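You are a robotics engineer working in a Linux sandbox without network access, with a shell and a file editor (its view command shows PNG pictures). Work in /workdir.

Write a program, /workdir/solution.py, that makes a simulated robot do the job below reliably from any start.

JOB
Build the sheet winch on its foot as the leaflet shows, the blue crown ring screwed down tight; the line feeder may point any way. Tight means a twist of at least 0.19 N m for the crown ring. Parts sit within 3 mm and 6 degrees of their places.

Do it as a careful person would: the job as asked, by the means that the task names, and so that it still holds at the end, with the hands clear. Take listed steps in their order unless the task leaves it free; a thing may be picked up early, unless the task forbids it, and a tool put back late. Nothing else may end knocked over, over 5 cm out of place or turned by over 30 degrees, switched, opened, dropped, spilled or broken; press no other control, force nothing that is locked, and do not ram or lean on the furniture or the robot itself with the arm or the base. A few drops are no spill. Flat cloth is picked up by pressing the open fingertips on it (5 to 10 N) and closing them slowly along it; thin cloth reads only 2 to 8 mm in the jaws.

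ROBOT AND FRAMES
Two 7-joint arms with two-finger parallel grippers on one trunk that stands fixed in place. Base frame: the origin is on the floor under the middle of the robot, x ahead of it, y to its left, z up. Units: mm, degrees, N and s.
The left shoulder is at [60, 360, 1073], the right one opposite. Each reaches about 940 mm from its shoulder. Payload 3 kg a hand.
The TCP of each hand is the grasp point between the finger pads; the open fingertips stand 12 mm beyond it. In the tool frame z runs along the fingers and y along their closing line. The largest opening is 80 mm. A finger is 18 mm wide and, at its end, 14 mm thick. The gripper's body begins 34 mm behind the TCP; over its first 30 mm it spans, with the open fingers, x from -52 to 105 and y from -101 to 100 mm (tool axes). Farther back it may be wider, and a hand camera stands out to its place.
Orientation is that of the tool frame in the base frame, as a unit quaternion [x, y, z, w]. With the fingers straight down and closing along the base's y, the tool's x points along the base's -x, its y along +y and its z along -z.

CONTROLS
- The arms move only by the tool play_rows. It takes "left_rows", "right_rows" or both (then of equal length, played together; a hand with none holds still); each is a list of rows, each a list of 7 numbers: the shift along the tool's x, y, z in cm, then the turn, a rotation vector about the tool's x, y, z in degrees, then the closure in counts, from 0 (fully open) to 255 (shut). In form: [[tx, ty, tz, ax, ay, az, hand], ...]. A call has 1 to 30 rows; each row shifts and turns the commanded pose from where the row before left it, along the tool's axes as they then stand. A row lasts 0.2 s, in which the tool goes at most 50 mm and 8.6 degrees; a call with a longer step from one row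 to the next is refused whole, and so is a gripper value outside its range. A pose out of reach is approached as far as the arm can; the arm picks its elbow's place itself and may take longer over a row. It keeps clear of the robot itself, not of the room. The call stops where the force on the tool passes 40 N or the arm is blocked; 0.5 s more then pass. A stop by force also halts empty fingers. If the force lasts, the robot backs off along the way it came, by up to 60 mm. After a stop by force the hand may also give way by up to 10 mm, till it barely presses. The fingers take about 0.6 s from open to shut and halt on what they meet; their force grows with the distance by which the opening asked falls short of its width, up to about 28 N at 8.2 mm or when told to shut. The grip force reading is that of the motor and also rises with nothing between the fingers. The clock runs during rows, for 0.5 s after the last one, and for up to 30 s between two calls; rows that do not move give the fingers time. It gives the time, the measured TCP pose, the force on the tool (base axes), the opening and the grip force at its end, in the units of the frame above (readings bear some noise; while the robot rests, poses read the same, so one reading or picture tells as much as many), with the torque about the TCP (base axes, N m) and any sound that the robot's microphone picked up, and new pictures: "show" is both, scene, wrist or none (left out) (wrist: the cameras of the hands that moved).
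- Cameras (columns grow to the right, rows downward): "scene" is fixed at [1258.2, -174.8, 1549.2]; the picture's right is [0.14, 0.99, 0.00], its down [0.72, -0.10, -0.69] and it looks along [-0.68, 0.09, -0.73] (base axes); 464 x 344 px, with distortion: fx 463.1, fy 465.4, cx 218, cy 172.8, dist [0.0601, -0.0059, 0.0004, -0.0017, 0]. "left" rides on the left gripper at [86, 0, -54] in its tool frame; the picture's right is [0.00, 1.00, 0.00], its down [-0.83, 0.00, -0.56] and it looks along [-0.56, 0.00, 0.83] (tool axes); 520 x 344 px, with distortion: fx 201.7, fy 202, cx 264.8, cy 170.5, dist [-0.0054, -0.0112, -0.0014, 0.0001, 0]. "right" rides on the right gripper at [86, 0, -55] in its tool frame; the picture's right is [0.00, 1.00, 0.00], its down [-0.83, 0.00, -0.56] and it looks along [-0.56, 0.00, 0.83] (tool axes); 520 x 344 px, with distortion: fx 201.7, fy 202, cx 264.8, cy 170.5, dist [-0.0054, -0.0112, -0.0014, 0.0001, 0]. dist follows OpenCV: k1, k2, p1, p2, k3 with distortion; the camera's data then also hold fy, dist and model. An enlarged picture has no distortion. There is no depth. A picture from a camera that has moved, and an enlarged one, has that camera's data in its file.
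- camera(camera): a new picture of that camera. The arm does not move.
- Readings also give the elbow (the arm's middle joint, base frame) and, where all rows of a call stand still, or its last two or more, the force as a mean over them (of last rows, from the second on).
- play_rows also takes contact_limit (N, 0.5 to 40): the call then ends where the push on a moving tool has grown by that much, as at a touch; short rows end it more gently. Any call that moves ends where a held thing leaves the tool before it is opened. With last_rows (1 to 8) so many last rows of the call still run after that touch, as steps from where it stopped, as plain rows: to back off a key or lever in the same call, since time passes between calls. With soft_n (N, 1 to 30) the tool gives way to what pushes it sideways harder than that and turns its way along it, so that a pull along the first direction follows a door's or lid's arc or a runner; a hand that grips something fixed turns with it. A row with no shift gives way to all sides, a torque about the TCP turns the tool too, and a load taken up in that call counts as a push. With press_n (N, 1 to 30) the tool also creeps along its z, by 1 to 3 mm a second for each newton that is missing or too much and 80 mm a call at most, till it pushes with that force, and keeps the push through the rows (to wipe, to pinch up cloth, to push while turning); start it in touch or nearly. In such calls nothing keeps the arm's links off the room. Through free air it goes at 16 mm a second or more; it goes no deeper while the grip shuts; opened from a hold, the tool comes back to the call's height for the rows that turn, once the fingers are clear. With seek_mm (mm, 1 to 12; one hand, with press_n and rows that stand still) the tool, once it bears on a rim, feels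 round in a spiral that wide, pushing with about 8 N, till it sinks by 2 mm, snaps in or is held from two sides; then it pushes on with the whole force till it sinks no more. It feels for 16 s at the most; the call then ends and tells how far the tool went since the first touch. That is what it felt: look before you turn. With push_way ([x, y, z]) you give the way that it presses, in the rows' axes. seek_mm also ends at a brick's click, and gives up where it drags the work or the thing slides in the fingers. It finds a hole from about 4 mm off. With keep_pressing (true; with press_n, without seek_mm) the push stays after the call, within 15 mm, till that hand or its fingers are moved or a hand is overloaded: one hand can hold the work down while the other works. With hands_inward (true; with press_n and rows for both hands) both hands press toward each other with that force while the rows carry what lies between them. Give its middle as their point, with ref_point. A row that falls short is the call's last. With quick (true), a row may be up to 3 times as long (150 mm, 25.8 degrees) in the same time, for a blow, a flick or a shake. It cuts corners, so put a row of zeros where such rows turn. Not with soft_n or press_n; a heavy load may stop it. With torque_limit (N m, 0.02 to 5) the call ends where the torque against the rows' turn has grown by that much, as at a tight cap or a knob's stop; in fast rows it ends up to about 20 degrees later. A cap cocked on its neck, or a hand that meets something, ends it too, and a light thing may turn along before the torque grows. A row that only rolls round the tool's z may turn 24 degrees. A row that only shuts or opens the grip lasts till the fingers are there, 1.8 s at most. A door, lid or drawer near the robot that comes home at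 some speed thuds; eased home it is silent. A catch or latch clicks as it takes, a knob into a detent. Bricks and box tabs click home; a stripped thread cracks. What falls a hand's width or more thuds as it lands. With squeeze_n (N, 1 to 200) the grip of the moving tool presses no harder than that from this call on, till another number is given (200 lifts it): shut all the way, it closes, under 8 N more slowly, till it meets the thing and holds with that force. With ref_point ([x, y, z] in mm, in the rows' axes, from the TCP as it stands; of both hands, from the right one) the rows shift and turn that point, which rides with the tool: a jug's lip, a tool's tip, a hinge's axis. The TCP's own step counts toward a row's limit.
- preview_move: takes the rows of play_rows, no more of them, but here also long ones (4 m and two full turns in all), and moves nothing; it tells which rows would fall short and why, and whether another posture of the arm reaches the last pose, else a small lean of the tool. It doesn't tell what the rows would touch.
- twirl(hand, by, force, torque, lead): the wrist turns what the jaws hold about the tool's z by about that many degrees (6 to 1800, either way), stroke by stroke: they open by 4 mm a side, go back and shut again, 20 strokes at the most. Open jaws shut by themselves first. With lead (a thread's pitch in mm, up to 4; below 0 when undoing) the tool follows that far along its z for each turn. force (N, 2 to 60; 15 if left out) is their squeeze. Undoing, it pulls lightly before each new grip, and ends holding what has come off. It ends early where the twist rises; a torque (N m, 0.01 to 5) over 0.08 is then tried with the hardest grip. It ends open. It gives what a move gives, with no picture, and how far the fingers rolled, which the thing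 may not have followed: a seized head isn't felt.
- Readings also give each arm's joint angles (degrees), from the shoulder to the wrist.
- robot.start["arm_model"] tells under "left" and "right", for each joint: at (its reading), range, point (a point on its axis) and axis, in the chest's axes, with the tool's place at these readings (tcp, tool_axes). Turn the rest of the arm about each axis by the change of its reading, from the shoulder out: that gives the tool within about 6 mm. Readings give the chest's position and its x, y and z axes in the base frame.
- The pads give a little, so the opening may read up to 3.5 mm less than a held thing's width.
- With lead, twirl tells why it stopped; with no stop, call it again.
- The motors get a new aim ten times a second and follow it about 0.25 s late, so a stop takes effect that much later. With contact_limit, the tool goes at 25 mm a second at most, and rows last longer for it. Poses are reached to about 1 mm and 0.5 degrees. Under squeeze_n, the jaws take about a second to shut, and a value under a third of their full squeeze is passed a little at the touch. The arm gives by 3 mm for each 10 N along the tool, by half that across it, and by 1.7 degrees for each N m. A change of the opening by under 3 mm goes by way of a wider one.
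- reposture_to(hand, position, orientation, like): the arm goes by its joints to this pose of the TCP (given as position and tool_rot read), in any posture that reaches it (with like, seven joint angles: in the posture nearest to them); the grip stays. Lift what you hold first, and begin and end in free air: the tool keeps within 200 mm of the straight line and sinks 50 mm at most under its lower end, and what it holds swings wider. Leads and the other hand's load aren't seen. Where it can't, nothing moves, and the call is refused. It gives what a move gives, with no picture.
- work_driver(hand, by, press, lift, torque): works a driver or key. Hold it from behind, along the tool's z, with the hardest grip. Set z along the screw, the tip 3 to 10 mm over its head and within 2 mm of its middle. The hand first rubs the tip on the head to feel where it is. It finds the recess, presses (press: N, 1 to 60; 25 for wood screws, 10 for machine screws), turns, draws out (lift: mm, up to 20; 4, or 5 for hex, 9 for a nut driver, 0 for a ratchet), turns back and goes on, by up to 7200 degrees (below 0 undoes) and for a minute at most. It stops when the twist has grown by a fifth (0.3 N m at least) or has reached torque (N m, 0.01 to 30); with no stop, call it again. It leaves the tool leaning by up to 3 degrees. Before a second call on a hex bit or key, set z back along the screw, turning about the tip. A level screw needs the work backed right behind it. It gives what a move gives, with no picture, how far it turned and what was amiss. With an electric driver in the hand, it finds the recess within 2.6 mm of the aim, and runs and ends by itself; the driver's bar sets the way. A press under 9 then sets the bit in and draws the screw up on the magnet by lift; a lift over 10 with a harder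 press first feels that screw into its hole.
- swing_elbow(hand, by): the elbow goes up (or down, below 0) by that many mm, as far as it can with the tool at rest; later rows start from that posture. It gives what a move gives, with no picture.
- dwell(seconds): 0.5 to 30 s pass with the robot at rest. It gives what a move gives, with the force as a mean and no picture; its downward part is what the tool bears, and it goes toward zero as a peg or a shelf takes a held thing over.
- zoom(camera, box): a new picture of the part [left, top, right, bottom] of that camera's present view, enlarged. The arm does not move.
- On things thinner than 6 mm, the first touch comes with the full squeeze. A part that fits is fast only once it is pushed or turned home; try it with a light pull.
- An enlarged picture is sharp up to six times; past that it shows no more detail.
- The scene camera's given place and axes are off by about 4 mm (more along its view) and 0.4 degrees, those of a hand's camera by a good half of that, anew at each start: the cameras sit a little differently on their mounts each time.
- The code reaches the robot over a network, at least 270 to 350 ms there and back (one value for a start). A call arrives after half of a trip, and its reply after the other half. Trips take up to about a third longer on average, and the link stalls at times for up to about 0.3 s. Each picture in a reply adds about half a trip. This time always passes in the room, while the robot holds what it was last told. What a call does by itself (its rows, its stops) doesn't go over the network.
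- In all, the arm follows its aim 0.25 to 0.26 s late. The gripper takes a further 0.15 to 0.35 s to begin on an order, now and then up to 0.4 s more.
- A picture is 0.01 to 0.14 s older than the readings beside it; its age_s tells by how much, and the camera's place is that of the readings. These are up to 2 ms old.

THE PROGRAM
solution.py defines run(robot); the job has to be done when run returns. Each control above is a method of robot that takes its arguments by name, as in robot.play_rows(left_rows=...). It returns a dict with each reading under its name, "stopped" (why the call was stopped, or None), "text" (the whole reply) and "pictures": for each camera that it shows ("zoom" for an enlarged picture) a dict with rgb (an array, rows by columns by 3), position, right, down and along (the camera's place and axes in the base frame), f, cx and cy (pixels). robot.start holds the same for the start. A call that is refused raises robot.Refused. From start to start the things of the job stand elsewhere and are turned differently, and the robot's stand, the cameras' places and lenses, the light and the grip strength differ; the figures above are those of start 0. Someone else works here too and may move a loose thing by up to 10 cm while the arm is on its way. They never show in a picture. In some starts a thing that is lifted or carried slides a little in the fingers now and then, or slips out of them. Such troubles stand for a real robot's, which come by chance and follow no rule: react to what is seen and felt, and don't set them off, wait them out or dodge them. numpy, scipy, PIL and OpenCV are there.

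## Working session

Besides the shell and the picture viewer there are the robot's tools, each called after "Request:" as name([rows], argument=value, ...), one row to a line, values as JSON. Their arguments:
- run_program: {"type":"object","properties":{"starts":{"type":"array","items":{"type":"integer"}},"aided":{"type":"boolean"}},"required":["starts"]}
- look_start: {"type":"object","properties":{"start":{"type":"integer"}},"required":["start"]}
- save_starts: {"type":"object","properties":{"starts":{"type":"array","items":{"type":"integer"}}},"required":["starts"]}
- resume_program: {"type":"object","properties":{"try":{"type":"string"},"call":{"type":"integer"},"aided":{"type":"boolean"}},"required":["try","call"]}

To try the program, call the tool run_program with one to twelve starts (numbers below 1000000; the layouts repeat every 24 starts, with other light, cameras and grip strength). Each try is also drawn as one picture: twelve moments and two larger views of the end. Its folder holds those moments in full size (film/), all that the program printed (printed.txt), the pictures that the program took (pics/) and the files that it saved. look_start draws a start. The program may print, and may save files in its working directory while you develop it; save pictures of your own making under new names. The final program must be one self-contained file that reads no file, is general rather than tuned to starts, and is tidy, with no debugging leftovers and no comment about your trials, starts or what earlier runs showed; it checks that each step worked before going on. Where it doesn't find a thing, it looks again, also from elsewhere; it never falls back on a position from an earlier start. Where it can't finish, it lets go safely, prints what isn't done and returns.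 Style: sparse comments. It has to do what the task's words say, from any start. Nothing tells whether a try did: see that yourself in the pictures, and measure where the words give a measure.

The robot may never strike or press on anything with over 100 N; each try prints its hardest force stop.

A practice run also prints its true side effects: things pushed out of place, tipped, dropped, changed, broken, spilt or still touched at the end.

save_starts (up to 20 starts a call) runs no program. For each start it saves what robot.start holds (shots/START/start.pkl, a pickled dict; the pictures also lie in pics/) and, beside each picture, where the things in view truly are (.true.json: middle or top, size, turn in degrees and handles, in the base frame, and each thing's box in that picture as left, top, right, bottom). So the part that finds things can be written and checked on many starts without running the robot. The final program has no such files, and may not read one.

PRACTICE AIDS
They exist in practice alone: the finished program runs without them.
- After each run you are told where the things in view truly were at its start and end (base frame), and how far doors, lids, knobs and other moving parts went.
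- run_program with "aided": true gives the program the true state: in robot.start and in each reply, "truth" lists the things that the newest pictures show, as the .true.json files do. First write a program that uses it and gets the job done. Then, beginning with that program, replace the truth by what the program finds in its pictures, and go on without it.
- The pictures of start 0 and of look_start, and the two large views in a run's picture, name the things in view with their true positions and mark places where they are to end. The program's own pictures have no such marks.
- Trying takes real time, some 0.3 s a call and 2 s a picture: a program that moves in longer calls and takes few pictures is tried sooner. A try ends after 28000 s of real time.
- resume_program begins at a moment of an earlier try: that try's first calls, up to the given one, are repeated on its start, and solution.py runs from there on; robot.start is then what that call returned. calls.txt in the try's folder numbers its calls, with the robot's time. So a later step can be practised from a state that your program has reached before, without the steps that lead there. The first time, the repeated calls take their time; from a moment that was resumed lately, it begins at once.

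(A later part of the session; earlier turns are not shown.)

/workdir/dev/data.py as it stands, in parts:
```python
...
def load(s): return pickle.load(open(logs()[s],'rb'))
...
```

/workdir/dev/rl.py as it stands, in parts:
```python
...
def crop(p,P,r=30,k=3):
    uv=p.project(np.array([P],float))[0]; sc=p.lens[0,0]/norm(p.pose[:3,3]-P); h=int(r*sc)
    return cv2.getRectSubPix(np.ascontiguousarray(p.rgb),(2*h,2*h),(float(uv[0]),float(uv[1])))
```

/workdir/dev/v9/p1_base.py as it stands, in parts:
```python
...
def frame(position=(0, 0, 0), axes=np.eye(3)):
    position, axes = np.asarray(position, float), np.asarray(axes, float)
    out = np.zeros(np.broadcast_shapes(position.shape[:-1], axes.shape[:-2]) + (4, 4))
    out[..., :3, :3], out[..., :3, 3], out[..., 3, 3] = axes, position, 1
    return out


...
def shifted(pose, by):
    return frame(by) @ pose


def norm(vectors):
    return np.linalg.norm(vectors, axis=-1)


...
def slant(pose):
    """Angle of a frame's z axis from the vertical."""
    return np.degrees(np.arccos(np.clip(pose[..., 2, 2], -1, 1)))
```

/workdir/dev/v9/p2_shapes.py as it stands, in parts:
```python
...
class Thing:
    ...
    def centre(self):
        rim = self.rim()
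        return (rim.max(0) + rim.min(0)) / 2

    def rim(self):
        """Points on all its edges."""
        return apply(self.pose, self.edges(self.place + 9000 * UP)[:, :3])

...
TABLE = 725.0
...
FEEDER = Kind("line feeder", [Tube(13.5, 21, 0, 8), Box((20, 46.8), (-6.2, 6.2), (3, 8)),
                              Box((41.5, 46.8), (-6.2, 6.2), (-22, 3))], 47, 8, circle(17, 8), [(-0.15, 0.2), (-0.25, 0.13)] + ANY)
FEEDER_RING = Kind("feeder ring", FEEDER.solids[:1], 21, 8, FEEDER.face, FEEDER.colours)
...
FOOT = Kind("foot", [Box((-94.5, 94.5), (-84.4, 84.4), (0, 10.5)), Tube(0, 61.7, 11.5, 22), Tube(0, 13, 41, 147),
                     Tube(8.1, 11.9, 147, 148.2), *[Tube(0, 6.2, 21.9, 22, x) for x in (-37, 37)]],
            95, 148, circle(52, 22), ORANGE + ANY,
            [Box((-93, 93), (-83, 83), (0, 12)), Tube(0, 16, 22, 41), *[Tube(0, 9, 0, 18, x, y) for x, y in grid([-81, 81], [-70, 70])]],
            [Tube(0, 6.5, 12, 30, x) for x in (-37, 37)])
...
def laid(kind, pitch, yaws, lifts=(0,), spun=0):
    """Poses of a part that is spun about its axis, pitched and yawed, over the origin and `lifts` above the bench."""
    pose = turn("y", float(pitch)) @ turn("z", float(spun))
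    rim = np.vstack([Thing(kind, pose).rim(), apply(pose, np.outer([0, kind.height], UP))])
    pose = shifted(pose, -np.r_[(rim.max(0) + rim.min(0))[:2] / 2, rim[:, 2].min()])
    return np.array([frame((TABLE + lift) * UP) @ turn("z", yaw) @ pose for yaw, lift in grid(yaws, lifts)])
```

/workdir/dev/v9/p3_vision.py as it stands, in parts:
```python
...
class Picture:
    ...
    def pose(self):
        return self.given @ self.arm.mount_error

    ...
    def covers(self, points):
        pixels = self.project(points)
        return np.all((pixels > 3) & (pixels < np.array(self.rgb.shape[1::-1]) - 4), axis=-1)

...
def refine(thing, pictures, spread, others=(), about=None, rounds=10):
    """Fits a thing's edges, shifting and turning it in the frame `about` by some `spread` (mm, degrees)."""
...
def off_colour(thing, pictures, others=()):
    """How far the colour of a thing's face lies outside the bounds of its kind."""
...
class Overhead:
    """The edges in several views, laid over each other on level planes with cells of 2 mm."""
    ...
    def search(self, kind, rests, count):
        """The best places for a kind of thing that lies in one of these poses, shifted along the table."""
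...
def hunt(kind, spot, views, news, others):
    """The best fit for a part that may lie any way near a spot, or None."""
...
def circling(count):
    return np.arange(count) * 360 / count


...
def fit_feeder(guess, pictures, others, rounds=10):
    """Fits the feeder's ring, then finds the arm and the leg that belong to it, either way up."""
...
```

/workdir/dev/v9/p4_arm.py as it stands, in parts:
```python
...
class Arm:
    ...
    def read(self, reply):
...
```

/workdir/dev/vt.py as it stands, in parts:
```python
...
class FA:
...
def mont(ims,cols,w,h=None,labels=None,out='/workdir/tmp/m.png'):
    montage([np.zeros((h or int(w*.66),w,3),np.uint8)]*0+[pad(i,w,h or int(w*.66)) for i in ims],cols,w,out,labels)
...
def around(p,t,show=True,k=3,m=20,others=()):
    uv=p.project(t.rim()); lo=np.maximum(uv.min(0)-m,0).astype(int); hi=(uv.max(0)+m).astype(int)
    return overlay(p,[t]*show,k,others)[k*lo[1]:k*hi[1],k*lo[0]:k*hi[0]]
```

```bash
cd /workdir; sed -n 275,298p dev/p6_job.py; ls runs | tail -20; ls runs/030_start20 runs/030_start20/pics | head -60; cat dev/rl.py dev/vt.py; cat dev/debug.py
```

```text
        pivot = frame(apply(picture.tool, 5 * UP[None])[0]) @ turn("z", arm.angles(arm.pose)[0])
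        yaw = float(before.kind is FEEDER or before.lying)
        seen = refine(before, [picture], [0.6, 0.3, 0.5, 0.5, 0.7, yaw], self.things(), pivot)
        pitches = np.arange(-40.0, 41, 10) if seen.match < 0.3 and before.kind is not PIN else [0.0]
        # How far a pin has sunk cannot be seen from straight above.
        sag = 3 * norm(unit(picture.pose[:3, 3] - before.centre)[:2]) if before.kind is PIN else 3
        spread = [0.6, 0.3, sag, 1 + yaw, 3.5, yaw]
        if before.kind is FEEDER:
            pivot, spread = picture.tool @ frame(5 * UP), [2, 0.4, 2, 4, 3.5, 5]
        slid = max((refine(Thing(before.kind, pivot @ turn("y", pitch) @ inverse(pivot) @ before.pose), [picture],
                           spread, self.things(), pivot, 14) for pitch in pitches), key=lambda fit: fit.match)
        if slid.match > seen.match + (0.07 if len(pitches) == 1 else 0.12):
            seen = slid
        if seen.match < 0.15:
            return np.inf
        arm.held = Thing(seen.kind, inverse(picture.tool) @ seen.pose)
        return norm(apply(seen.pose @ inverse(before.pose), before.rim()) - before.rim()).max()

    def hover(self, arm, goal):
        """Brings the held part over its goal. Returns the pose that it is to get, and the height at which to let go."""
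        for _ in range(3):
            costs, (drop,) = goal.costs(arm, arm.held.kind, [arm.grip()], self.things(), 1.5 if goal.entry else 5)
            if np.isinf(costs).all():
                raise Trouble(f"the {arm.held.kind.name} cannot reach its place as it is held")
029_start105
029_start108
029_start111
029_start114
029_start72
029_start81
029_start97
029_start98
030_start121
030_start124
030_start125
030_start126
030_start130
030_start133
030_start135
030_start139
030_start20
030_start21
030_start22
030_start23
runs/030_start20:
calls.txt
film
film.png
pics
printed.txt
solution.py

runs/030_start20/pics:
000_left.json
000_left.png
000_right.json
000_right.png
000_scene.json
000_scene.png
005_zoom.json
005_zoom.png
006_zoom.json
006_zoom.png
007_zoom.json
007_zoom.png
008_zoom.json
008_zoom.png
011_zoom.json
011_zoom.png
012_zoom.json
012_zoom.png
013_zoom.json
013_zoom.png
014_zoom.json
014_zoom.png
016_zoom.json
016_zoom.png
017_zoom.json
017_zoom.png
019_zoom.json
019_zoom.png
020_zoom.json
020_zoom.png
024_zoom.json
024_zoom.png
025_zoom.json
025_zoom.png
026_zoom.json
026_zoom.png
027_zoom.json
027_zoom.png
030_zoom.json
030_zoom.png
031_zoom.json
031_zoom.png
032_zoom.json
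032_zoom.png
033_zoom.json
033_zoom.png
035_zoom.json
035_zoom.png
036_zoom.json
036_zoom.png
037_zoom.json
# loads pictures of a run: Run('021_start3').surveys() -> list of 16 Pictures each; .pics(a,b) by call number
exec(open('/workdir/dev/vt.py').read())
import json,os
class Run:
    def __init__(s,name):
        s.dir='/workdir/runs/%s/'%name; s.log=open(s.dir+'log.txt').read().split('\n'); s.arms={k:FA(k) for k in('right','left')}
        for l in s.log:
            m=re.search(r'cal (\w+) foot@\[(.*?)\].*?\[(.*?)\] \[(.*?)\]',l)
            if m:
                f=lambda i:np.array(m.group(i).split(),float); a=s.arms[m.group(1)]; a.mount_error=nudge(np.r_[f(3),f(4)/10]); a.foot=Thing(FOOT,frame(f(2))@turn('z',90.*(abs(f(2)[0]-750)<20)))
        s.foot=s.arms['right'].foot
        s.side={}; s.open={}
        for l in open(s.dir+'joints.txt'):
            w=l.split(); s.side[int(w[1][1:])]={'l':'left','r':'right'}[w[2]]
        files=sorted(int(f[:-10]) for f in os.listdir(s.dir+'pics') if f.endswith('zoom.json'))
        s.zooms=[int(l.split()[0]) for l in open(s.dir+'calls.txt') if l.split()[-1]=='zoom']; s.file=dict(zip(s.zooms,files)); s.nf=(len(files),len(s.zooms))
    def pic(s,n,opening=80):
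        d=json.load(open(s.dir+'pics/%03d_zoom.json'%s.file[n])); d['rgb']=cv2.imread(s.dir+'pics/%03d_zoom.png'%s.file[n])[:,:,::-1].copy()
        a=s.arms[s.side[max(k for k in s.side if k<n)]]; a.opening=opening; p=Picture(d,a); p.n=n; return p
    def calls(s,pat): return [int(re.search(r'#(\d+)',l).group(1)) for l in s.log if re.search(pat,l)]
    def after(s,n,k): return [s.pic(z) for z in [z for z in s.zooms if z>n][:k]]
    def surveys(s,k=99): return [s.after(n,24) for n in s.calls('> survey')[:k]]
def crop(p,P,r=30,k=3):
    uv=p.project(np.array([P],float))[0]; sc=p.lens[0,0]/norm(p.pose[:3,3]-P); h=int(r*sc)
    return cv2.getRectSubPix(np.ascontiguousarray(p.rgb),(2*h,2*h),(float(uv[0]),float(uv[1])))
import sys,time; sys.path.insert(0,'/workdir/dev')
from data import *
for f in ('p1_base','p2_shapes','p3_vision'): exec(compile(open('/workdir/dev/%s.py'%f).read(),f,'exec'))
np.set_printoptions(precision=2,suppress=True,linewidth=200)
class FA:
    def __init__(s,side): s.side=side; s.mount_error=np.eye(4); s.opening=80; s.closure=0; s.pose=np.eye(4); s.held=None
def pics(L,key,arms):
    out=[]
    for e in L[key]:
        a=arms[e['side']]; a.pose=e['pose']; a.opening=e['opening']; out.append(Picture(e['pic'],a))
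    return out
def overlay(p,things,k=1,others=(),crop=None):
    im=cv2.resize(np.ascontiguousarray(p.rgb),None,fx=k,fy=k,interpolation=cv2.INTER_CUBIC); allp=[]
    for t in things:
        o=Outline(p,t,[t,p.hand]+[x for x in others if x is not t]); uv=(p.project(apply(t.pose,o.points))+.5)*k-.5
        for (u,v),w in zip(uv,norm(o.pattern)): cv2.circle(im,(int(u*4),int(v*4)),4,(255,0,255) if w>.5 else (0,255,255),-1,cv2.LINE_AA,2)
        allp.append(uv)
    if crop:
        uv=np.vstack(allp)
        if len(uv):
            lo=np.maximum(uv.min(0)-crop,0).astype(int); hi=(uv.max(0)+crop).astype(int); im=im[lo[1]:hi[1],lo[0]:hi[0]]
    return im
def mont(ims,cols,w,h=None,labels=None,out='/workdir/tmp/m.png'):
    montage([np.zeros((h or int(w*.66),w,3),np.uint8)]*0+[pad(i,w,h or int(w*.66)) for i in ims],cols,w,out,labels)
def pad(im,w,h):
    k=min(w/im.shape[1],h/im.shape[0]); r=cv2.resize(im,(max(1,int(im.shape[1]*k)),max(1,int(im.shape[0]*k))),interpolation=cv2.INTER_AREA if k<1 else cv2.INTER_CUBIC)
    o=np.zeros((h,w,3),np.uint8); o[:r.shape[0],:r.shape[1]]=r; return o
def cal_all(starts=None,show=False):
    out={}
    for s in starts or logs():
        L=load(s); arms={k:FA(k) for k in('right','left')}; P=pics(L,'calib',arms)
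        for k,a in arms.items():
            ps=[p for p in P if p.arm is a]
            f=calibrate(a,Thing(FOOT,frame([*(L['foot'][:2] if s!=6 else (610,150)),TABLE])@turn('z',90.*(s in(5,10,15)))),ps)
            if show: print(s,k[0],len(ps),f.place[:2],rotation_vector(f.pose[:3,:3])[2].round(1),round(f.match,2),a.mount_error[:3,3],rotation_vector(a.mount_error[:3,:3]))
            out[s,k]=(a.mount_error,f.pose)
    pickle.dump(out,open('/workdir/tmp/cal.pkl','wb')); return out
def loaded(s):
    C=pickle.load(open('/workdir/tmp/cal.pkl','rb')); L=load(s); arms={k:FA(k) for k in('right','left')}
    for k in arms: arms[k].mount_error=C[s,k][0]; arms[k].foot=Thing(FOOT,C[s,k][1])
    return L,arms
def circ(r,z,x=0,y=0,n=48):
    a=np.linspace(0,2*np.pi,n,endpoint=False); o=np.c_[np.cos(a),np.sin(a),0*a]
    return np.array([x,y,z])+r*o, np.c_[-o[:,1],o[:,0],0*a], o
def line(a,b,o,n=20):
    p=np.linspace(a,b,n+2)[1:-1]; return p,np.tile(unit(np.array(b,float)-a),(n,1)),np.tile(np.array(o,float),(n,1))
def scan(views,edge,da=np.arange(-3,3.01,.1),db=np.arange(-4,4.01,.25),way2=UP,top=2):
    """views: (picture, thing). returns peaks of (d_out, d_z, score)"""
    P,T,O=edge; G=grid(da,db); S=np.zeros(len(G)); n=0
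    for p,t in views:
        W=apply(t.pose,P); eye=p.pose[:3,3]; ok=p.covers(W)&~hidden(W+2.5*unit(eye-W),eye,[t,p.hand])
        if ok.sum()<3: continue
        pat=edge_pattern(p.project(apply(t.pose,P+T))-p.project(W))[ok]
        Q=P[ok][None]+G[:,0,None,None]*O[ok][None]+G[:,1,None,None]*np.array(way2)
        S+=sample(p.field(0),p.project(apply(t.pose,Q.reshape(-1,3))).reshape(len(G),-1,2)).reshape(len(G),-1)@pat.ravel(); n+=ok.sum()
    S=(S/max(n,1)).reshape(len(da),len(db)).astype(np.float32); pk=np.flatnonzero((S==cv2.dilate(S,np.ones((5,5)))).ravel()); pk=pk[np.argsort(-S.ravel()[pk])][:top]
    return ' | '.join('%+.2f %+.2f (%.2f)'%(*G[i],S.ravel()[i]) for i in pk)
NAMES={'gear pin':PIN,'winch gear':GEAR,'roller cage':CAGE,'thrust ring':THRUST,'bearing spacer':SPACER,'winch drum':DRUM,'tailing jaw':JAW,'drive shaft':SHAFT,'crown ring':CROWN,'winch parts block':BLOCK,'pump housing':PUMP,'line feeder':FEEDER}
def truths(L):
    T={}
    for t in L['start']['truth']+L['truth']:
        if not any(n==t['name'] and norm(np.array(c)-t['centre'])<6 for n,c in T): T[t['name'],tuple(t['centre'])]=t
    return list(T.values())
def true_thing(t):
    k=NAMES[t['name']]; return Thing(k,frame([*t['centre'][:2],729 if k is SHAFT else TABLE])@turn('z',float(t['yaw'])))
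KINDS={k.name:k for k in (PIN,GEAR,THRUST,CAGE,SPACER,DRUM,JAW,FEEDER,SHAFT,CROWN,FOOT,BLOCK,PUMP,LEAFLET)}
def ov(path):
    d=pickle.load(open(path,'rb')); P=[]
    for e in d['pics']:
        a=FA(e['side']); a.pose=e['tool']; a.opening=e['opening']; a.mount_error=e['mount']; g=e['given']; K=e['lens']
        P.append(Picture(dict(rgb=cv2.imdecode(e['jpg'],1),position=g[:3,3],right=g[:3,0],down=g[:3,1],along=g[:3,2],f=K[0,0],cx=K[0,2],cy=K[1,2]),a))
    d['P']=P; d['thing']=Thing(KINDS.get(d['kind']),d['result']); d['things']=[Thing(KINDS[n],p) for n,p in d['others'] if n in KINDS]
    return d
def hv(path):
    d=ov(path); N=[]
    for e in d['news']:
        a=FA(e['side']); a.opening=e['opening']; a.mount_error=e['mount']; g=e['given']; K=e['lens']
        p=Picture(dict(rgb=cv2.imdecode(e['jpg'],1),position=g[:3,3],right=g[:3,0],down=g[:3,1],along=g[:3,2],f=K[0,0],cx=K[0,2],cy=K[1,2]),a); p.mask=(norm(e['field'].astype(np.float32))/np.maximum(norm(p.field(0)),1e-6))[...,None].clip(0,1).astype(np.float16); p=copy(p); N.append(p)
    d['N']=N; return d
def around(p,t,show=True,k=3,m=20,others=()):
    uv=p.project(t.rim()); lo=np.maximum(uv.min(0)-m,0).astype(int); hi=(uv.max(0)+m).astype(int)
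    return overlay(p,[t]*show,k,others)[k*lo[1]:k*hi[1],k*lo[0]:k*hi[0]]


# ======== development wrapper (not part of the final program)
import time as _time, traceback as _tb, pickle as _pk, os as _os, json as _json
np.set_printoptions(precision=1, suppress=True, linewidth=220)
_D = dict(n=0, t=0.0, depth=0, log=open("log.txt", "w", buffering=1), jl=open("joints.txt", "w", buffering=1), ov=0, troubles=-1, msgs=[], truth=[], t0=_time.time())


def _log(*a):
    print("%6.1f #%-4d" % (_D["t"], _D["n"]) + " " * _D["depth"], *a, file=_D["log"])


def _fmt(v):
    if isinstance(v, Thing):
        return "%s@%s tilt%.0f m%.2f" % (v.kind.name, v.place, slant(v.pose), v.match)
    if isinstance(v, Arm):
        return v.side
    if isinstance(v, Kind):
        return v.name
    if isinstance(v, Pick):
        return "pick(%s w%.0f play%.0f %s c%.0f)" % (v.arm.side, v.grip.width, v.grip.play, _fmt(v.tool), v.cost)
    if isinstance(v, Grip):
        return "grip(w%.0f)" % v.width
    if isinstance(v, np.ndarray) and v.shape == (4, 4):
        return "%s%s" % (v[:3, 3], Rotation.from_matrix(DOWN @ v[:3, :3]).as_euler("ZXY", degrees=True).round() * [-1, 1, 1])
    if isinstance(v, (float, np.floating)):
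        return "%.2f" % v
    if isinstance(v, (list, tuple)) and len(v) < 5:
        return "(" + ", ".join(_fmt(x) for x in v) + ")"
    if isinstance(v, (int, str, bool, np.bool_, type(None))):
        return str(v)
    return type(v).__name__


def _truth():
    return " ".join("%s%s t%s" % (t["name"].split()[-1][:4], [round(c) for c in t.get("centre", [])], t.get("tilt")) for t in _D["truth"]
                    if t.get("tilt") and t["name"] != "leaflet")


class _Robot:
    def __init__(self, robot):
        self._r, self.start, self.Refused = robot, robot.start, robot.Refused

    def __getattr__(self, name):
        f = getattr(self._r, name)

        def call(**k):
            try:
                r = f(**k)
            except self.Refused as e:
                _log("REFUSED", name, str(e)[:300], {a: np.round(b, 1).tolist() if isinstance(b, list) else b for a, b in k.items() if not a.endswith("_rows")})
                raise
            _D["n"] += 1
            _D["t"] = r.get("time", _D["t"])
            if r.get("truth"):
                _D["truth"] = r["truth"]
            side = "left" if "left_rows" in k or k.get("hand") == "left" else "right"
            if side + "_elbow" in r and name != "zoom":
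                T = frame(r[side + "_position"], Rotation.from_quat(r[side + "_tool_rot"]).as_matrix())
                sh = np.array([60, 360 if side == "left" else -360, 0]); w = (T[:3, 3] - 230 * T[:3, 2] - sh)[:2]; e = (np.array(r[side + "_elbow"]) - sh)[:2]
                print("%6.1f #%d" % (_D["t"], _D["n"]), side[0], name[0], _fmt(T), np.array(r[side + "_joint angles"]).round(), np.array(r[side + "_elbow"]).round(),
                      "off %.0f" % ((w[0] * e[1] - w[1] * e[0]) / norm(w)), file=_D["jl"])
            opts = {a: b for a, b in k.items() if not a.endswith("_rows")}
            if name != "zoom" and (name != "reposture_to" and set(opts) - {"contact_limit"} or r.get("stopped") or "sound" in r.get("text", "")):
                extra = [l for l in r["text"].split("\n") if not l.startswith(("left", "right", "chest", "time", "truth"))]
                _log("·", name[:5], side[0], opts, "p", r.get(side + "_position"), "F", r.get(side + "_wrist_force"), "o", r.get(side + "_opening"),
                     "STOP " + r["stopped"][:40] if r.get("stopped") else "", " | ".join(extra)[:400])
            return r
        return call


def _wrap(cls, name):
    f = getattr(cls, name)

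    def g(self, *a, **k):
        _log(">", name, ", ".join(_fmt(x) for x in a), k or "")
        if name == "recover":
            _D["troubles"] += 1
        _D["depth"] += 1
        t0 = _time.process_time()
        try:
            r = f(self, *a, **k)
        except Exception as e:
            if e is not _D.get("last"):
                _D["last"] = e
                _log("!!", name, repr(e), "truth:", _truth())
                _D["msgs"].append("%d:%s" % (len(self.built), str(e)[-45:]))
            raise
        finally:
            _D["depth"] -= 1
        if r is not None or _time.process_time() - t0 > 3:
            _log("<", name, _fmt(r), "cpu%.0f" % (_time.process_time() - t0))
        if name == "survey":
            _log("rss", __import__("resource").getrusage(0).ru_maxrss // 1024)
            _log("seen", " ".join("%s(%.0f,%.0f t%.0f m%.0f)" % (t.kind.name.split()[-1][:4], *t.place[:2], slant(t.pose), 100 * t.match) for t in self.around + self.loose))
        return r
    setattr(cls, name, g)


def _overlay(p, thing, others):
    im = np.ascontiguousarray(p.rgb[:, :, ::-1]).copy()
    o = Outline(p, thing, [thing, p.hand, *others])
    for (u, v), w in zip(p.project(apply(thing.pose, o.points)), norm(o.pattern)):
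        cv2.circle(im, (int(u * 4), int(v * 4)), 4, (255, 0, 255) if w > .5 else (255, 255, 0), -1, cv2.LINE_AA, 2)
    return im


_refine = refine


def refine(thing, pictures, spread, others=(), about=None, rounds=10):
    r = _refine(thing, pictures, spread, others, about, rounds)
    if 0 < len(pictures) <= 4 and r.kind is not FEEDER_RING and not _D.get('quiet'):
        _D["ov"] += 1
        _log("~ ov%03d" % _D["ov"], _fmt(r), "moved", r.place - thing.place)
        cv2.imwrite("ov%03d.jpg" % _D["ov"], _overlay(pictures[0], r, others))
        with open("ov%03d.pkl" % _D["ov"], "wb") as f:
            _pk.dump(dict(pics=[dict(jpg=cv2.imencode(".png", p.rgb)[1], given=p.given, lens=p.lens, tool=p.tool, mount=p.arm.mount_error, opening=p.arm.opening, side=p.arm.side)
                                for p in pictures], kind=thing.kind.name, start=thing.pose, result=r.pose, spread=spread, about=about,
                          others=[(t.kind.name, t.pose) for t in others], truth=_D["truth"]), f)
    return r


for _n in [n for n in vars(Builder) if not n.startswith("_") and n not in
           ("things", "other", "park", "use", "seat", "free_spots", "run", "view", "travel", "routes", "routes_aside", "find_upright", "find_surroundings", "release", "missing", "fixture", "in_place", "find_shaft", "look_over", "face", "inset")]:
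    if callable(getattr(Builder, _n)):
        _wrap(Builder, _n)


_creep, _fingers = Arm.creep, Arm.fingers


def _c(self, pose, limit, *a):
    r = _creep(self, pose, limit, *a)
    _log("creep to", pose[:3, 3], "err", self.pose[:3, 3] - pose[:3, 3], rotation_vector(self.pose[:3, :3] @ pose[:3, :3].T), "lag", self.pose[:3, 3] - self.aim[:3, 3], "F", self.force)
    return r


def _f(self, width, **k):
    r = _fingers(self, width, **k)
    _log("fingers", width, "->", self.opening, _fmt(self.pose), "F", self.force)
    return r


Arm.creep, Arm.fingers = _c, _f
_calibrate = calibrate


def calibrate(arm, *a):
    r = _calibrate(arm, *a)
    _log("cal", arm.side, _fmt(r), arm.mount_error[:3, 3], rotation_vector(arm.mount_error[:3, :3]) * 10,
         [round(float(o.score(o.picture.pads.pose[None])[0] / o.weight), 2) for o in [Outline(p, p.pads) for p in a[2]]])
    return r


_FAULTS = _json.load(open("/workdir/dev/fault.json")) if _os.path.exists("/workdir/dev/fault.json") else {}
_take, _hunt, _newness = Builder.take, hunt, newness


def _dump(p):
    return dict(jpg=cv2.imencode(".png", p.rgb)[1], given=p.given, lens=p.lens, tool=p.tool, mount=p.arm.mount_error, opening=p.arm.opening, side=p.arm.side)


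def hunt(kind, spot, views, news, others):
    t0 = _time.process_time()
    _D["quiet"] = True
    r = _hunt(kind, spot, views, news, others)
    _D["quiet"] = False
    _D["ov"] += 1
    _log("hunt ov%03d" % _D["ov"], kind.name, spot, "->", _fmt(r), r and r.centre, "cpu%.0f" % (_time.process_time() - t0), "truth:", _truth())
    if r:
        cv2.imwrite("ov%03d.jpg" % _D["ov"], _overlay(views[0], r, others))
    with open("ov%03d.pkl" % _D["ov"], "wb") as f:
        near = [p for p in news if p.covers(spot[None])[0]]
        _pk.dump(dict(pics=[_dump(p) for p in views], news=[dict(_dump(p), field=p.field(0).astype(np.float16)) for p in near], kind=kind.name, spot=spot, start=frame(spot),
                      result=r.pose if r else frame(spot), others=[(t.kind.name, t.pose) for t in others], truth=_D["truth"]), f)
    return r


def newness(spots, news):
    r = _newness(spots, news)
    _log("newness", spots[r.argmax()], "%.2f" % r.max())
    return r


def _faulty_take(self, part, pick):
    _take(self, part, pick)
    step = str(len(self.built))
    if step in _D["faults"] and part.kind is STEPS[len(self.built)][0]:
        todo, arm = _D["faults"][step], pick.arm
        share, tilt, z = todo.pop(0)
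        if not todo:
            del _D["faults"][step]
        tool = raised(arm.aim, z)
        tool[:2, 3] += share * (self.foot.place - tool[:3, 3])[:2]
        if tilt:
            tools = tool_pose(tool[:3, 3], grid(circling(18), [0], [arm.angles(tool)[2] + tilt]))
            c = stand_costs(arm, tools, [Grip(np.eye(4), 60)], self.things())[:, 0]
            tool = tools[(c + np.random.default_rng(int(_D["t"])).uniform(0, 6, len(c))).argmin()]
        _log("FAULT", part.kind.name, share, tool[:3, 3])
        self.travel(arm, tool)
        arm.fingers(min(arm.opening + 12, 80))
        arm.fingers(0)
        raise Trouble("injected drop")


Builder.take = _faulty_take


class _Enough(Exception):
    pass


_advance = Builder.advance


def _limited(self):
    if len(self.built) >= _D["faults"].get("stop", 99):
        raise _Enough()
    odd = [p for p in self.loose if p.kind is STEPS[len(self.built)][0] and p not in self.first_things]
    if odd and _D["faults"].pop("shove", 0):
        self.handled = odd[0]
        self.shove(odd[0])
        raise Trouble("injected shove")
    return _advance(self)


Builder.advance = _limited
_recover = Builder.recover


def _bounded(self):
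    _D.setdefault("rec", []).append(len(self.built))
    if _D["rec"].count(len(self.built)) > _D["faults"].get("tries", 6):
        raise _Enough()
    return _recover(self)


Builder.recover = _bounded


def run(robot):
    key = _os.getcwd().split("start")[-1].strip("/")
    _D["faults"] = _FAULTS.get(key, {})
    _log("key", key, _os.getcwd())
    for name in _D["faults"].get("first", [])[::-1]:
        STEPS.insert(0, STEPS.pop([s[0] for s in STEPS].index(globals()[name])))
    b = Builder(_Robot(robot))
    try:
        b.run()
        if b.tight and _D["faults"].get("torque"):
            arm, grip = b.active, GRIPS[CROWN][1]
            seats = arm.foot.pose @ frame(CROWN_HOME * UP) @ SPINS
            tool = seats[stand_costs(arm, seats, [grip], b.things(b.built[-1])).argmin()] @ grip.tool
            arm.fingers(64)
            b.travel(arm, shifted(tool, 35 * UP))
            for gap in (20, 5, 0):
                arm.creep(shifted(tool, gap * UP), 6)
            arm.look(b.built[-1].rim())
            arm.fingers(0)
            for _ in range(8):
                stop = arm.play([arm.aim @ turn("z", 0.25)] * 3, squeeze_n=200)
                _log("TORQUE", arm.reply[arm.side + "_torque"], arm.angles(arm.pose), arm.opening, stop)
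                if abs(arm.reply[arm.side + "_torque"][2]) > 0.25:
                    break
            arm.fingers(70)
            arm.look(b.built[-1].rim())
            arm.go(shifted(arm.aim, 60 * UP))
    except _Enough:
        pass
    except Exception:
        _log(_tb.format_exc())
        print(_tb.format_exc()[-300:])
    _log("end; real %.0f s, cpu %.0f s" % (_time.time() - _D["t0"], _time.process_time()))
    print("MB", __import__("resource").getrusage(0).ru_maxrss // 1024, "built", len(b.built), "tight", b.tight, "t", _D["t"], _D["msgs"])
```

Request:
save_starts(starts=[20,44])

```text
shots/20: start.pkl, pics/000_scene.true.json, pics/000_right.true.json, pics/000_left.true.json
shots/44: start.pkl, pics/000_scene.true.json, pics/000_right.true.json, pics/000_left.true.json
```

```bash
cd /workdir; cat shots/20/pics/000_scene.true.json | python -c "
import json,sys
d=json.load(sys.stdin)
for t in (d if isinstance(d,list) else d.get('things',d)): print({k:v for k,v in t.items() if k!='box'})
" | cut -c1-250; cat runs/030_start20/printed.txt | tail; head -5 runs/030_start20/calls.txt; cat runs/030_start20/pics/005_zoom.json
cat > dev/t50.py <<'EOF'
exec(open('/workdir/dev/rl.py').read())
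import glob
d='/workdir/runs/030_start20/pics/'
P=np.array([686,80,754.]); ims=[];lab=[]
for f in sorted(glob.glob(d+'*_zoom.json'))[:75]:
    j=json.load(open(f)); j['rgb']=cv2.imread(f[:-5]+'.png')[:,:,::-1].copy(); p=Picture(j,FA('right'))
    if p.covers(P[None])[0]:
        ims.append(crop(p,P,60)); lab.append(f[-13:-10])
print(lab)
mont(ims[:24],6,260,260,lab[:24])
EOF
python dev/t50.py
```

```text
{'name': 'gear pin', 'centre': [403.0, 200.0, 738.0], 'size': [10.0, 10.0, 27.0], 'yaw': -115.0, 'tilt': 0, 'foot_top_z': [725.0, 752.0]}
{'name': 'winch gear', 'centre': [421.0, 49.0, 732.0], 'size': [38.0, 38.0, 14.0], 'yaw': 63.0, 'tilt': 0, 'foot_top_z': [725.0, 739.0]}
{'name': 'roller cage', 'centre': [339.0, -25.0, 736.0], 'size': [40.0, 40.0, 22.0], 'yaw': 15.0, 'tilt': 0, 'foot_top_z': [725.0, 747.0]}
{'name': 'gear pin', 'centre': [524.0, -65.0, 738.0], 'size': [10.0, 10.0, 27.0], 'yaw': 83.0, 'tilt': 0, 'foot_top_z': [725.0, 752.0]}
{'name': 'winch gear', 'centre': [314.0, 44.0, 732.0], 'size': [38.0, 38.0, 14.0], 'yaw': -169.0, 'tilt': 0, 'foot_top_z': [725.0, 739.0]}
{'name': 'roller cage', 'centre': [540.0, 173.0, 736.0], 'size': [40.0, 40.0, 22.0], 'yaw': 62.0, 'tilt': 0, 'foot_top_z': [725.0, 747.0]}
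{'name': 'thrust ring', 'centre': [447.0, 125.0, 729.0], 'size': [50.0, 50.0, 8.0], 'yaw': 35.0, 'tilt': 0, 'foot_top_z': [725.0, 733.0]}
{'name': 'bearing spacer', 'centre': [638.0, 176.0, 730.0], 'size': [37.0, 37.0, 10.0], 'yaw': -87.0, 'tilt': 0, 'foot_top_z': [725.0, 735.0]}
{'name': 'winch drum', 'centre': [821.0, 40.0, 765.0], 'size': [126.0, 126.0, 80.0], 'yaw': 170.0, 'tilt': 0, 'foot_top_z': [725.0, 805.0]}
{'name': 'tailing jaw', 'centre': [897.0, -130.0, 739.0], 'size': [76.0, 76.0, 27.0], 'yaw': 80.0, 'tilt': 0, 'foot_top_z': [725.0, 752.0]}
{'name': 'line feeder', 'centre': [686.0, 80.0, 754.0], 'size': [68.0, 42.0, 31.0], 'yaw': 111.0, 'tilt': 90, 'foot_top_z': [724.0, 784.0]}
{'name': 'drive shaft', 'centre': [586.0, -124.0, 799.0], 'size': [21.0, 21.0, 140.0], 'yaw': 2.0, 'tilt': 0, 'foot_top_z': [729.0, 869.0]}
{'name': 'crown ring', 'centre': [794.0, -102.0, 734.0], 'size': [48.0, 48.0, 18.0], 'yaw': 17.0, 'tilt': 0, 'foot_top_z': [725.0, 743.0]}
{'name': 'leaflet', 'centre': [620.0, 325.0, 858.0], 'size': [420.0, 193.0, 265.0], 'yaw': -1.0, 'tilt': 0, 'foot_top_z': [725.0, 990.0]}
{'name': 'winch parts block', 'centre': [576.0, -124.0, 748.0], 'size': [220.0, 56.0, 47.0], 'yaw': 2.0, 'tilt': 0, 'foot_top_z': [725.0, 772.0]}
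Not done: line feeder, drive shaft, crown ring, tightening the crown ring. Last trouble: the line feeder is not in sight
1 1.3 s play_rows
2 3.4 s reposture_to
3 5.7 s reposture_to
4 6.2 s zoom
5 6.6 s zoom
{"position": [448.4, -140.3, 1170.0], "right": [0.004, 1.0, -0.0029], "down": [0.9773, -0.0033, 0.2117], "along": [0.2117, -0.0038, -0.9773], "f": 500.0, "cx": 519.3, "cy": 441.5, "age_s": 0.106}['008', '011', '017', '025', '032', '039', '042', '044', '050', '056', '060', '063', '069', '075', '088', '095', '101', '108', '111', '117', '125', '127', '134']
```

View /workdir/tmp/m.png

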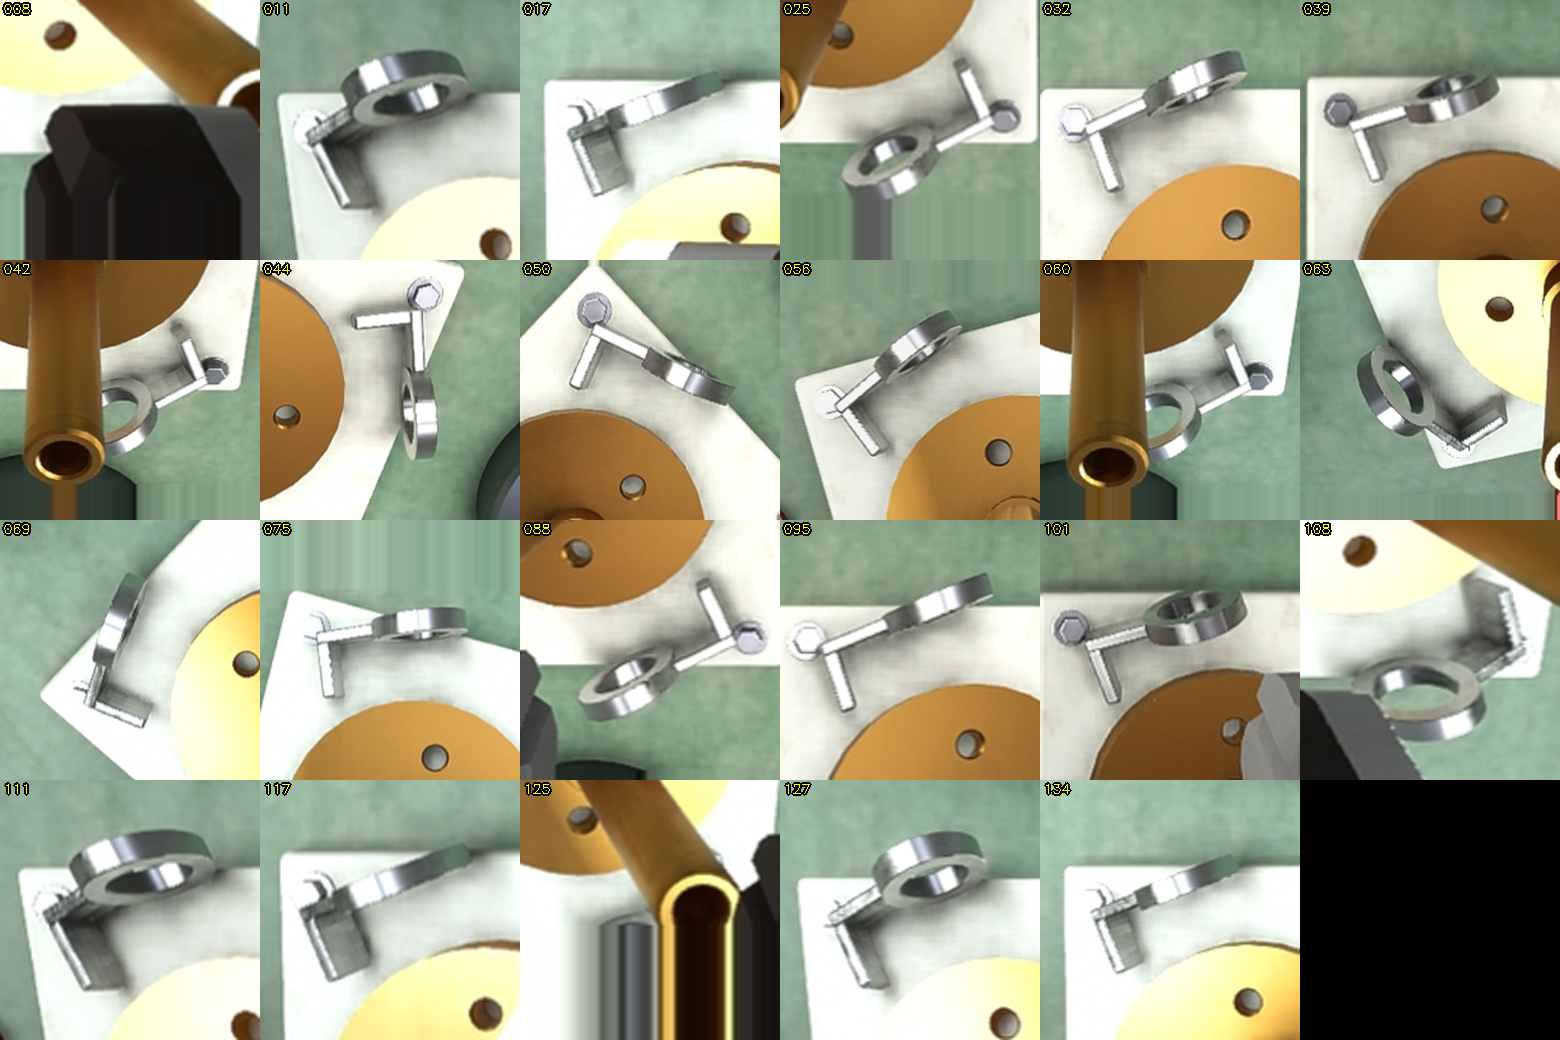

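```bash
cd /workdir; cat > dev/t51.py <<'EOF'
exec(open('/workdir/dev/rl.py').read())
import glob
d='/workdir/runs/030_start20/pics/'
A=FA('right'); ps=[]
for f in sorted(glob.glob(d+'*_zoom.json'))[:24]:
    j=json.load(open(f)); j['rgb']=cv2.imread(f[:-5]+'.png')[:,:,::-1].copy(); ps.append(Picture(j,A))
foot=Thing(FOOT,frame([610,50,TABLE])); foot=refine(foot,ps,[2,2,0,0,0,2]); print(foot.place,foot.match)
O=Overhead(ps,foot.place,540)
def show(name,kind,rests):
    t=time.time(); G=O.search(kind,rests,12); print(name,len(rests),'%.1fs'%(time.time()-t))
    for g in G: print('   ',g.centre,'m%.2f'%g.match,'tilt%.0f'%slant(g.pose),'<<<' if norm(g.centre[:2]-[686,80])<25 else '', 'col %.2f'%off_colour(g,ps,[foot]))
    return G
show('ring',FEEDER_RING,np.concatenate([laid(FEEDER_RING,p,circling(n),np.arange(0,42,6)) for p,n in((55,16),(72,16),(90,16))]))
G=show('full',FEEDER,np.concatenate([laid(FEEDER,90,circling(36),[0,12,22],s) for s in(-90,-72,0,72,90)]))
g=[g for g in G if norm(g.centre[:2]-[686,80])<25][0]
f=fit_feeder(g,ps,[foot],6); print(f.place,f.centre,f.match,slant(f.pose),f.pose[:3,:3],off_colour(f,ps,[foot]))
mont([around(p,f,True,3) for p in ps if p.covers(f.rim()).all()],4,380,380)
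EOF
python dev/t51.py; cat runs/030_start125/printed.txt; awk '$2>660 && $2<960' runs/030_start125/calls.txt | awk '{printf "%s:%s:%s ",$1,$2,substr($4,1,1)}' | fold -w 220
```

```text
[608.28  49.67 725.  ] 0.3906466157361726
ring 336 2.2s
    [ 460.28 -124.33  745.94] m0.33 tilt90  col 0.04
    [554.28 -92.33 745.94] m0.31 tilt90  col 0.12
    [542.28 229.67 745.94] m0.31 tilt90  col 0.00
    [542.28 221.67 745.94] m0.31 tilt90  col 0.00
    [768.28 215.67 745.94] m0.31 tilt90  col 0.00
    [574.28 -92.33 745.94] m0.31 tilt90  col 0.13
    [614.28 -90.33 745.94] m0.30 tilt90  col 0.02
    [614.28 -98.33 745.94] m0.30 tilt90  col 0.02
    [452.28 223.67 745.94] m0.30 tilt90  col 0.00
    [452.28 231.67 745.94] m0.30 tilt90  col 0.00
    [628.28 129.67 745.94] m0.30 tilt90  col 0.00
    [628.28 225.67 751.94] m0.30 tilt90  col 0.00
full 540 4.8s
    [ 494.28 -148.33  745.95] m0.21 tilt90  col 0.04
    [556.28 217.67 745.95] m0.21 tilt90  col 0.00
    [ 530.28 -168.33  757.95] m0.21 tilt90  col 0.00
    [ 542.28 -110.33  745.95] m0.21 tilt90  col 0.07
    [536.28 215.67 745.95] m0.21 tilt90  col 0.00
    [550.28 237.67 745.95] m0.21 tilt90  col 0.00
    [524.28 217.67 745.95] m0.21 tilt90  col 0.00
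    [ 540.28 -146.33  745.95] m0.21 tilt90  col 0.02
    [772.28 209.67 745.95] m0.21 tilt90  col 0.00
    [754.28 235.67 745.95] m0.21 tilt90  col 0.00
    [532.28 239.67 745.95] m0.21 tilt90  col 0.00
    [ 578.28 -108.33  745.95] m0.20 tilt90  col 0.04
Not done: drive shaft, crown ring, tightening the crown ring. Last trouble: the drive shaft is not in sight
350:660.4:p 351:662.1:p 352:662.5:z 353:670.5:r 354:672.6:p 355:675.6:r 356:677.5:p 357:677.9:z 358:680.0:p 359:681.2:p 360:682.5:p 361:684.1:p 362:685.8:p 363:687.7:p 364:690.5:r 365:692.5:p 366:692.9:z 367:694.6:p 368:
696.2:p 369:697.9:p 370:699.6:p 371:701.5:p 372:703.1:r 373:705.0:p 374:705.4:z 375:708.8:r 376:709.1:z 377:712.6:r 378:712.9:z 379:719.1:p 380:721.2:r 381:723.1:p 382:723.5:z 383:725.5:p 384:727.7:p 385:728.9:p 386:731.
2:p 387:732.8:p 388:735.0:p 389:739.9:r 390:741.8:p 391:742.2:z 392:743.9:p 393:745.6:p 394:747.3:p 395:749.0:p 396:750.9:p 397:754.8:r 398:756.5:p 399:756.9:z 400:760.3:r 401:760.7:z 402:764.2:r 403:764.5:z 404:767.1:p 
405:769.6:r 406:771.3:p 407:771.6:z 408:773.9:p 409:776.2:p 410:777.4:p 411:779.6:p 412:781.3:p 413:783.4:p 414:787.1:r 415:788.8:p 416:789.2:z 417:790.9:p 418:792.2:p 419:795.1:p 420:796.8:p 421:798.5:p 422:801.0:r 423:
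802.7:p 424:803.0:z 425:805.5:p 426:809.2:r 427:810.3:p 428:810.7:z 429:812.7:p 430:814.2:p 431:815.2:p 432:817.1:p 433:818.8:p 434:821.0:p 435:822.0:r 436:823.5:p 437:825.5:r 438:827.6:p 439:828.0:z 440:831.4:r 441:831.
8:z 442:836.9:r 443:837.2:z 444:840.0:r 445:840.5:z 446:841.2:z 447:841.7:z 448:842.2:z 449:847.4:r 450:847.8:z 451:848.4:z 452:849.0:z 453:849.5:z 454:851.5:r 455:851.9:z 456:852.4:z 457:853.0:z 458:853.6:z 459:858.2:r 
460:860.8:r 461:861.2:z 462:861.7:z 463:862.3:z 464:862.8:z 465:867.9:r 466:868.3:z 467:868.9:z 468:869.4:z 469:870.0:z 470:872.1:r 471:872.4:z 472:873.0:z 473:873.5:z 474:874.0:z 475:879.8:r 476:880.2:z 477:883.6:r 478:
884.0:z 479:887.4:r 480:887.8:z 481:894.4:r 482:894.7:z 483:898.0:r 484:898.4:z 485:902.4:r 486:902.8:z 487:929.9:r 488:930.3:z 489:933.7:r 490:934.1:z 491:937.5:r 492:937.9:z Traceback (most recent call last):
  File "/workdir/dev/t51.py", line 15, in <module>
    g=[g for g in G if norm(g.centre[:2]-[686,80])<25][0]
      ~~~~~~~~~~~~~~~~~~~~~~~~~~~~~~~~~~~~~~~~~~~~~~~~^^^
IndexError: list index out of range
```

View /workdir/tmp/m.png

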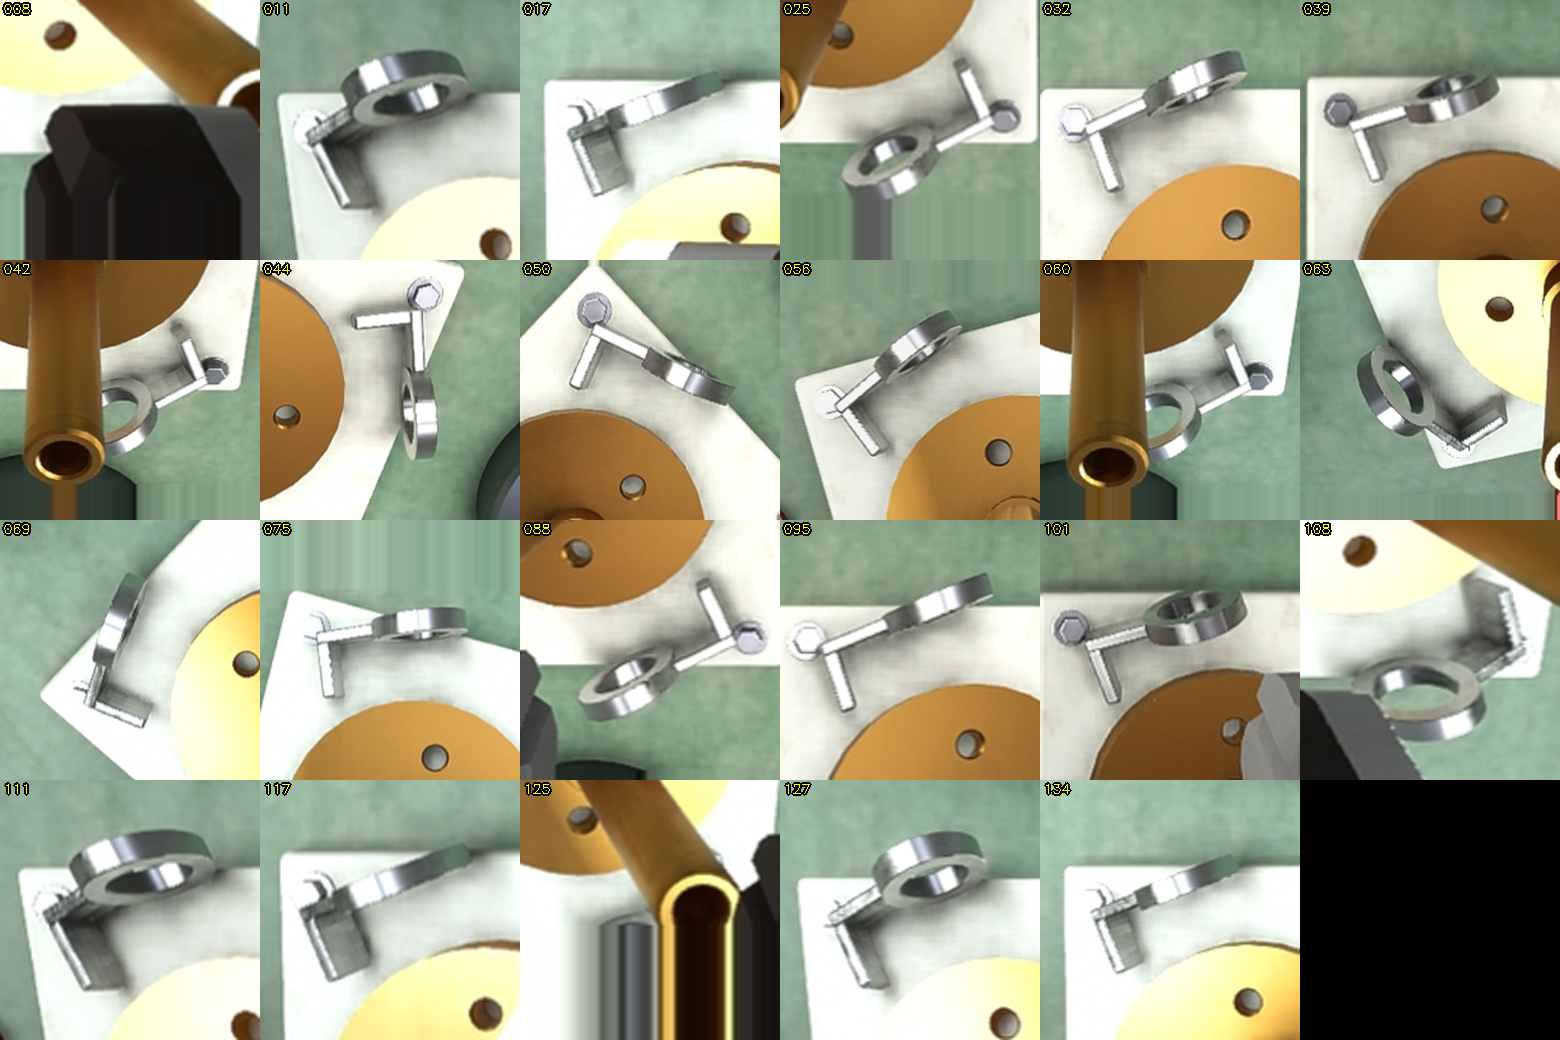

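```bash
cd /workdir; cat > dev/t51.py <<'EOF'
exec(open('/workdir/dev/rl.py').read())
import glob
d='/workdir/runs/030_start20/pics/'
A=FA('right'); ps=[]
for f in sorted(glob.glob(d+'*_zoom.json'))[:24]:
    j=json.load(open(f)); j['rgb']=cv2.imread(f[:-5]+'.png')[:,:,::-1].copy(); ps.append(Picture(j,A))
foot=Thing(FOOT,frame([610,50,TABLE])); foot=refine(foot,ps,[2,2,0,0,0,2]); print(foot.place,foot.match)
t=time.time()
near=[p for p in ps if p.covers(np.array([[686,80,754.]]))[0]]
f=hunt(FEEDER,np.array([686,80,737.]),near,near,[foot]); print(time.time()-t)
print(f.place,f.centre,f.match,slant(f.pose),f.pose[:3,:3],off_colour(f,ps,[foot]))
O=Overhead(ps,foot.place,540)
g=O.search(FEEDER,[shifted(f.pose,-f.centre*[1,1,0])],5)
for x in g: print(x.centre,x.match)
pickle.dump(f.pose,open('/workdir/tmp/f20.pkl','wb'))
mont([around(p,f,True,3) for p in near],4,380,380)
EOF
python dev/t51.py
```

```text
[608.28  49.67 725.  ] 0.3906466157361726
5.060091733932495Traceback (most recent call last):
  File "/workdir/dev/t51.py", line 11, in <module>
    print(f.place,f.centre,f.match,slant(f.pose),f.pose[:3,:3],off_colour(f,ps,[foot]))
          ^^^^^^^
AttributeError: 'NoneType' object has no attribute 'place'
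```

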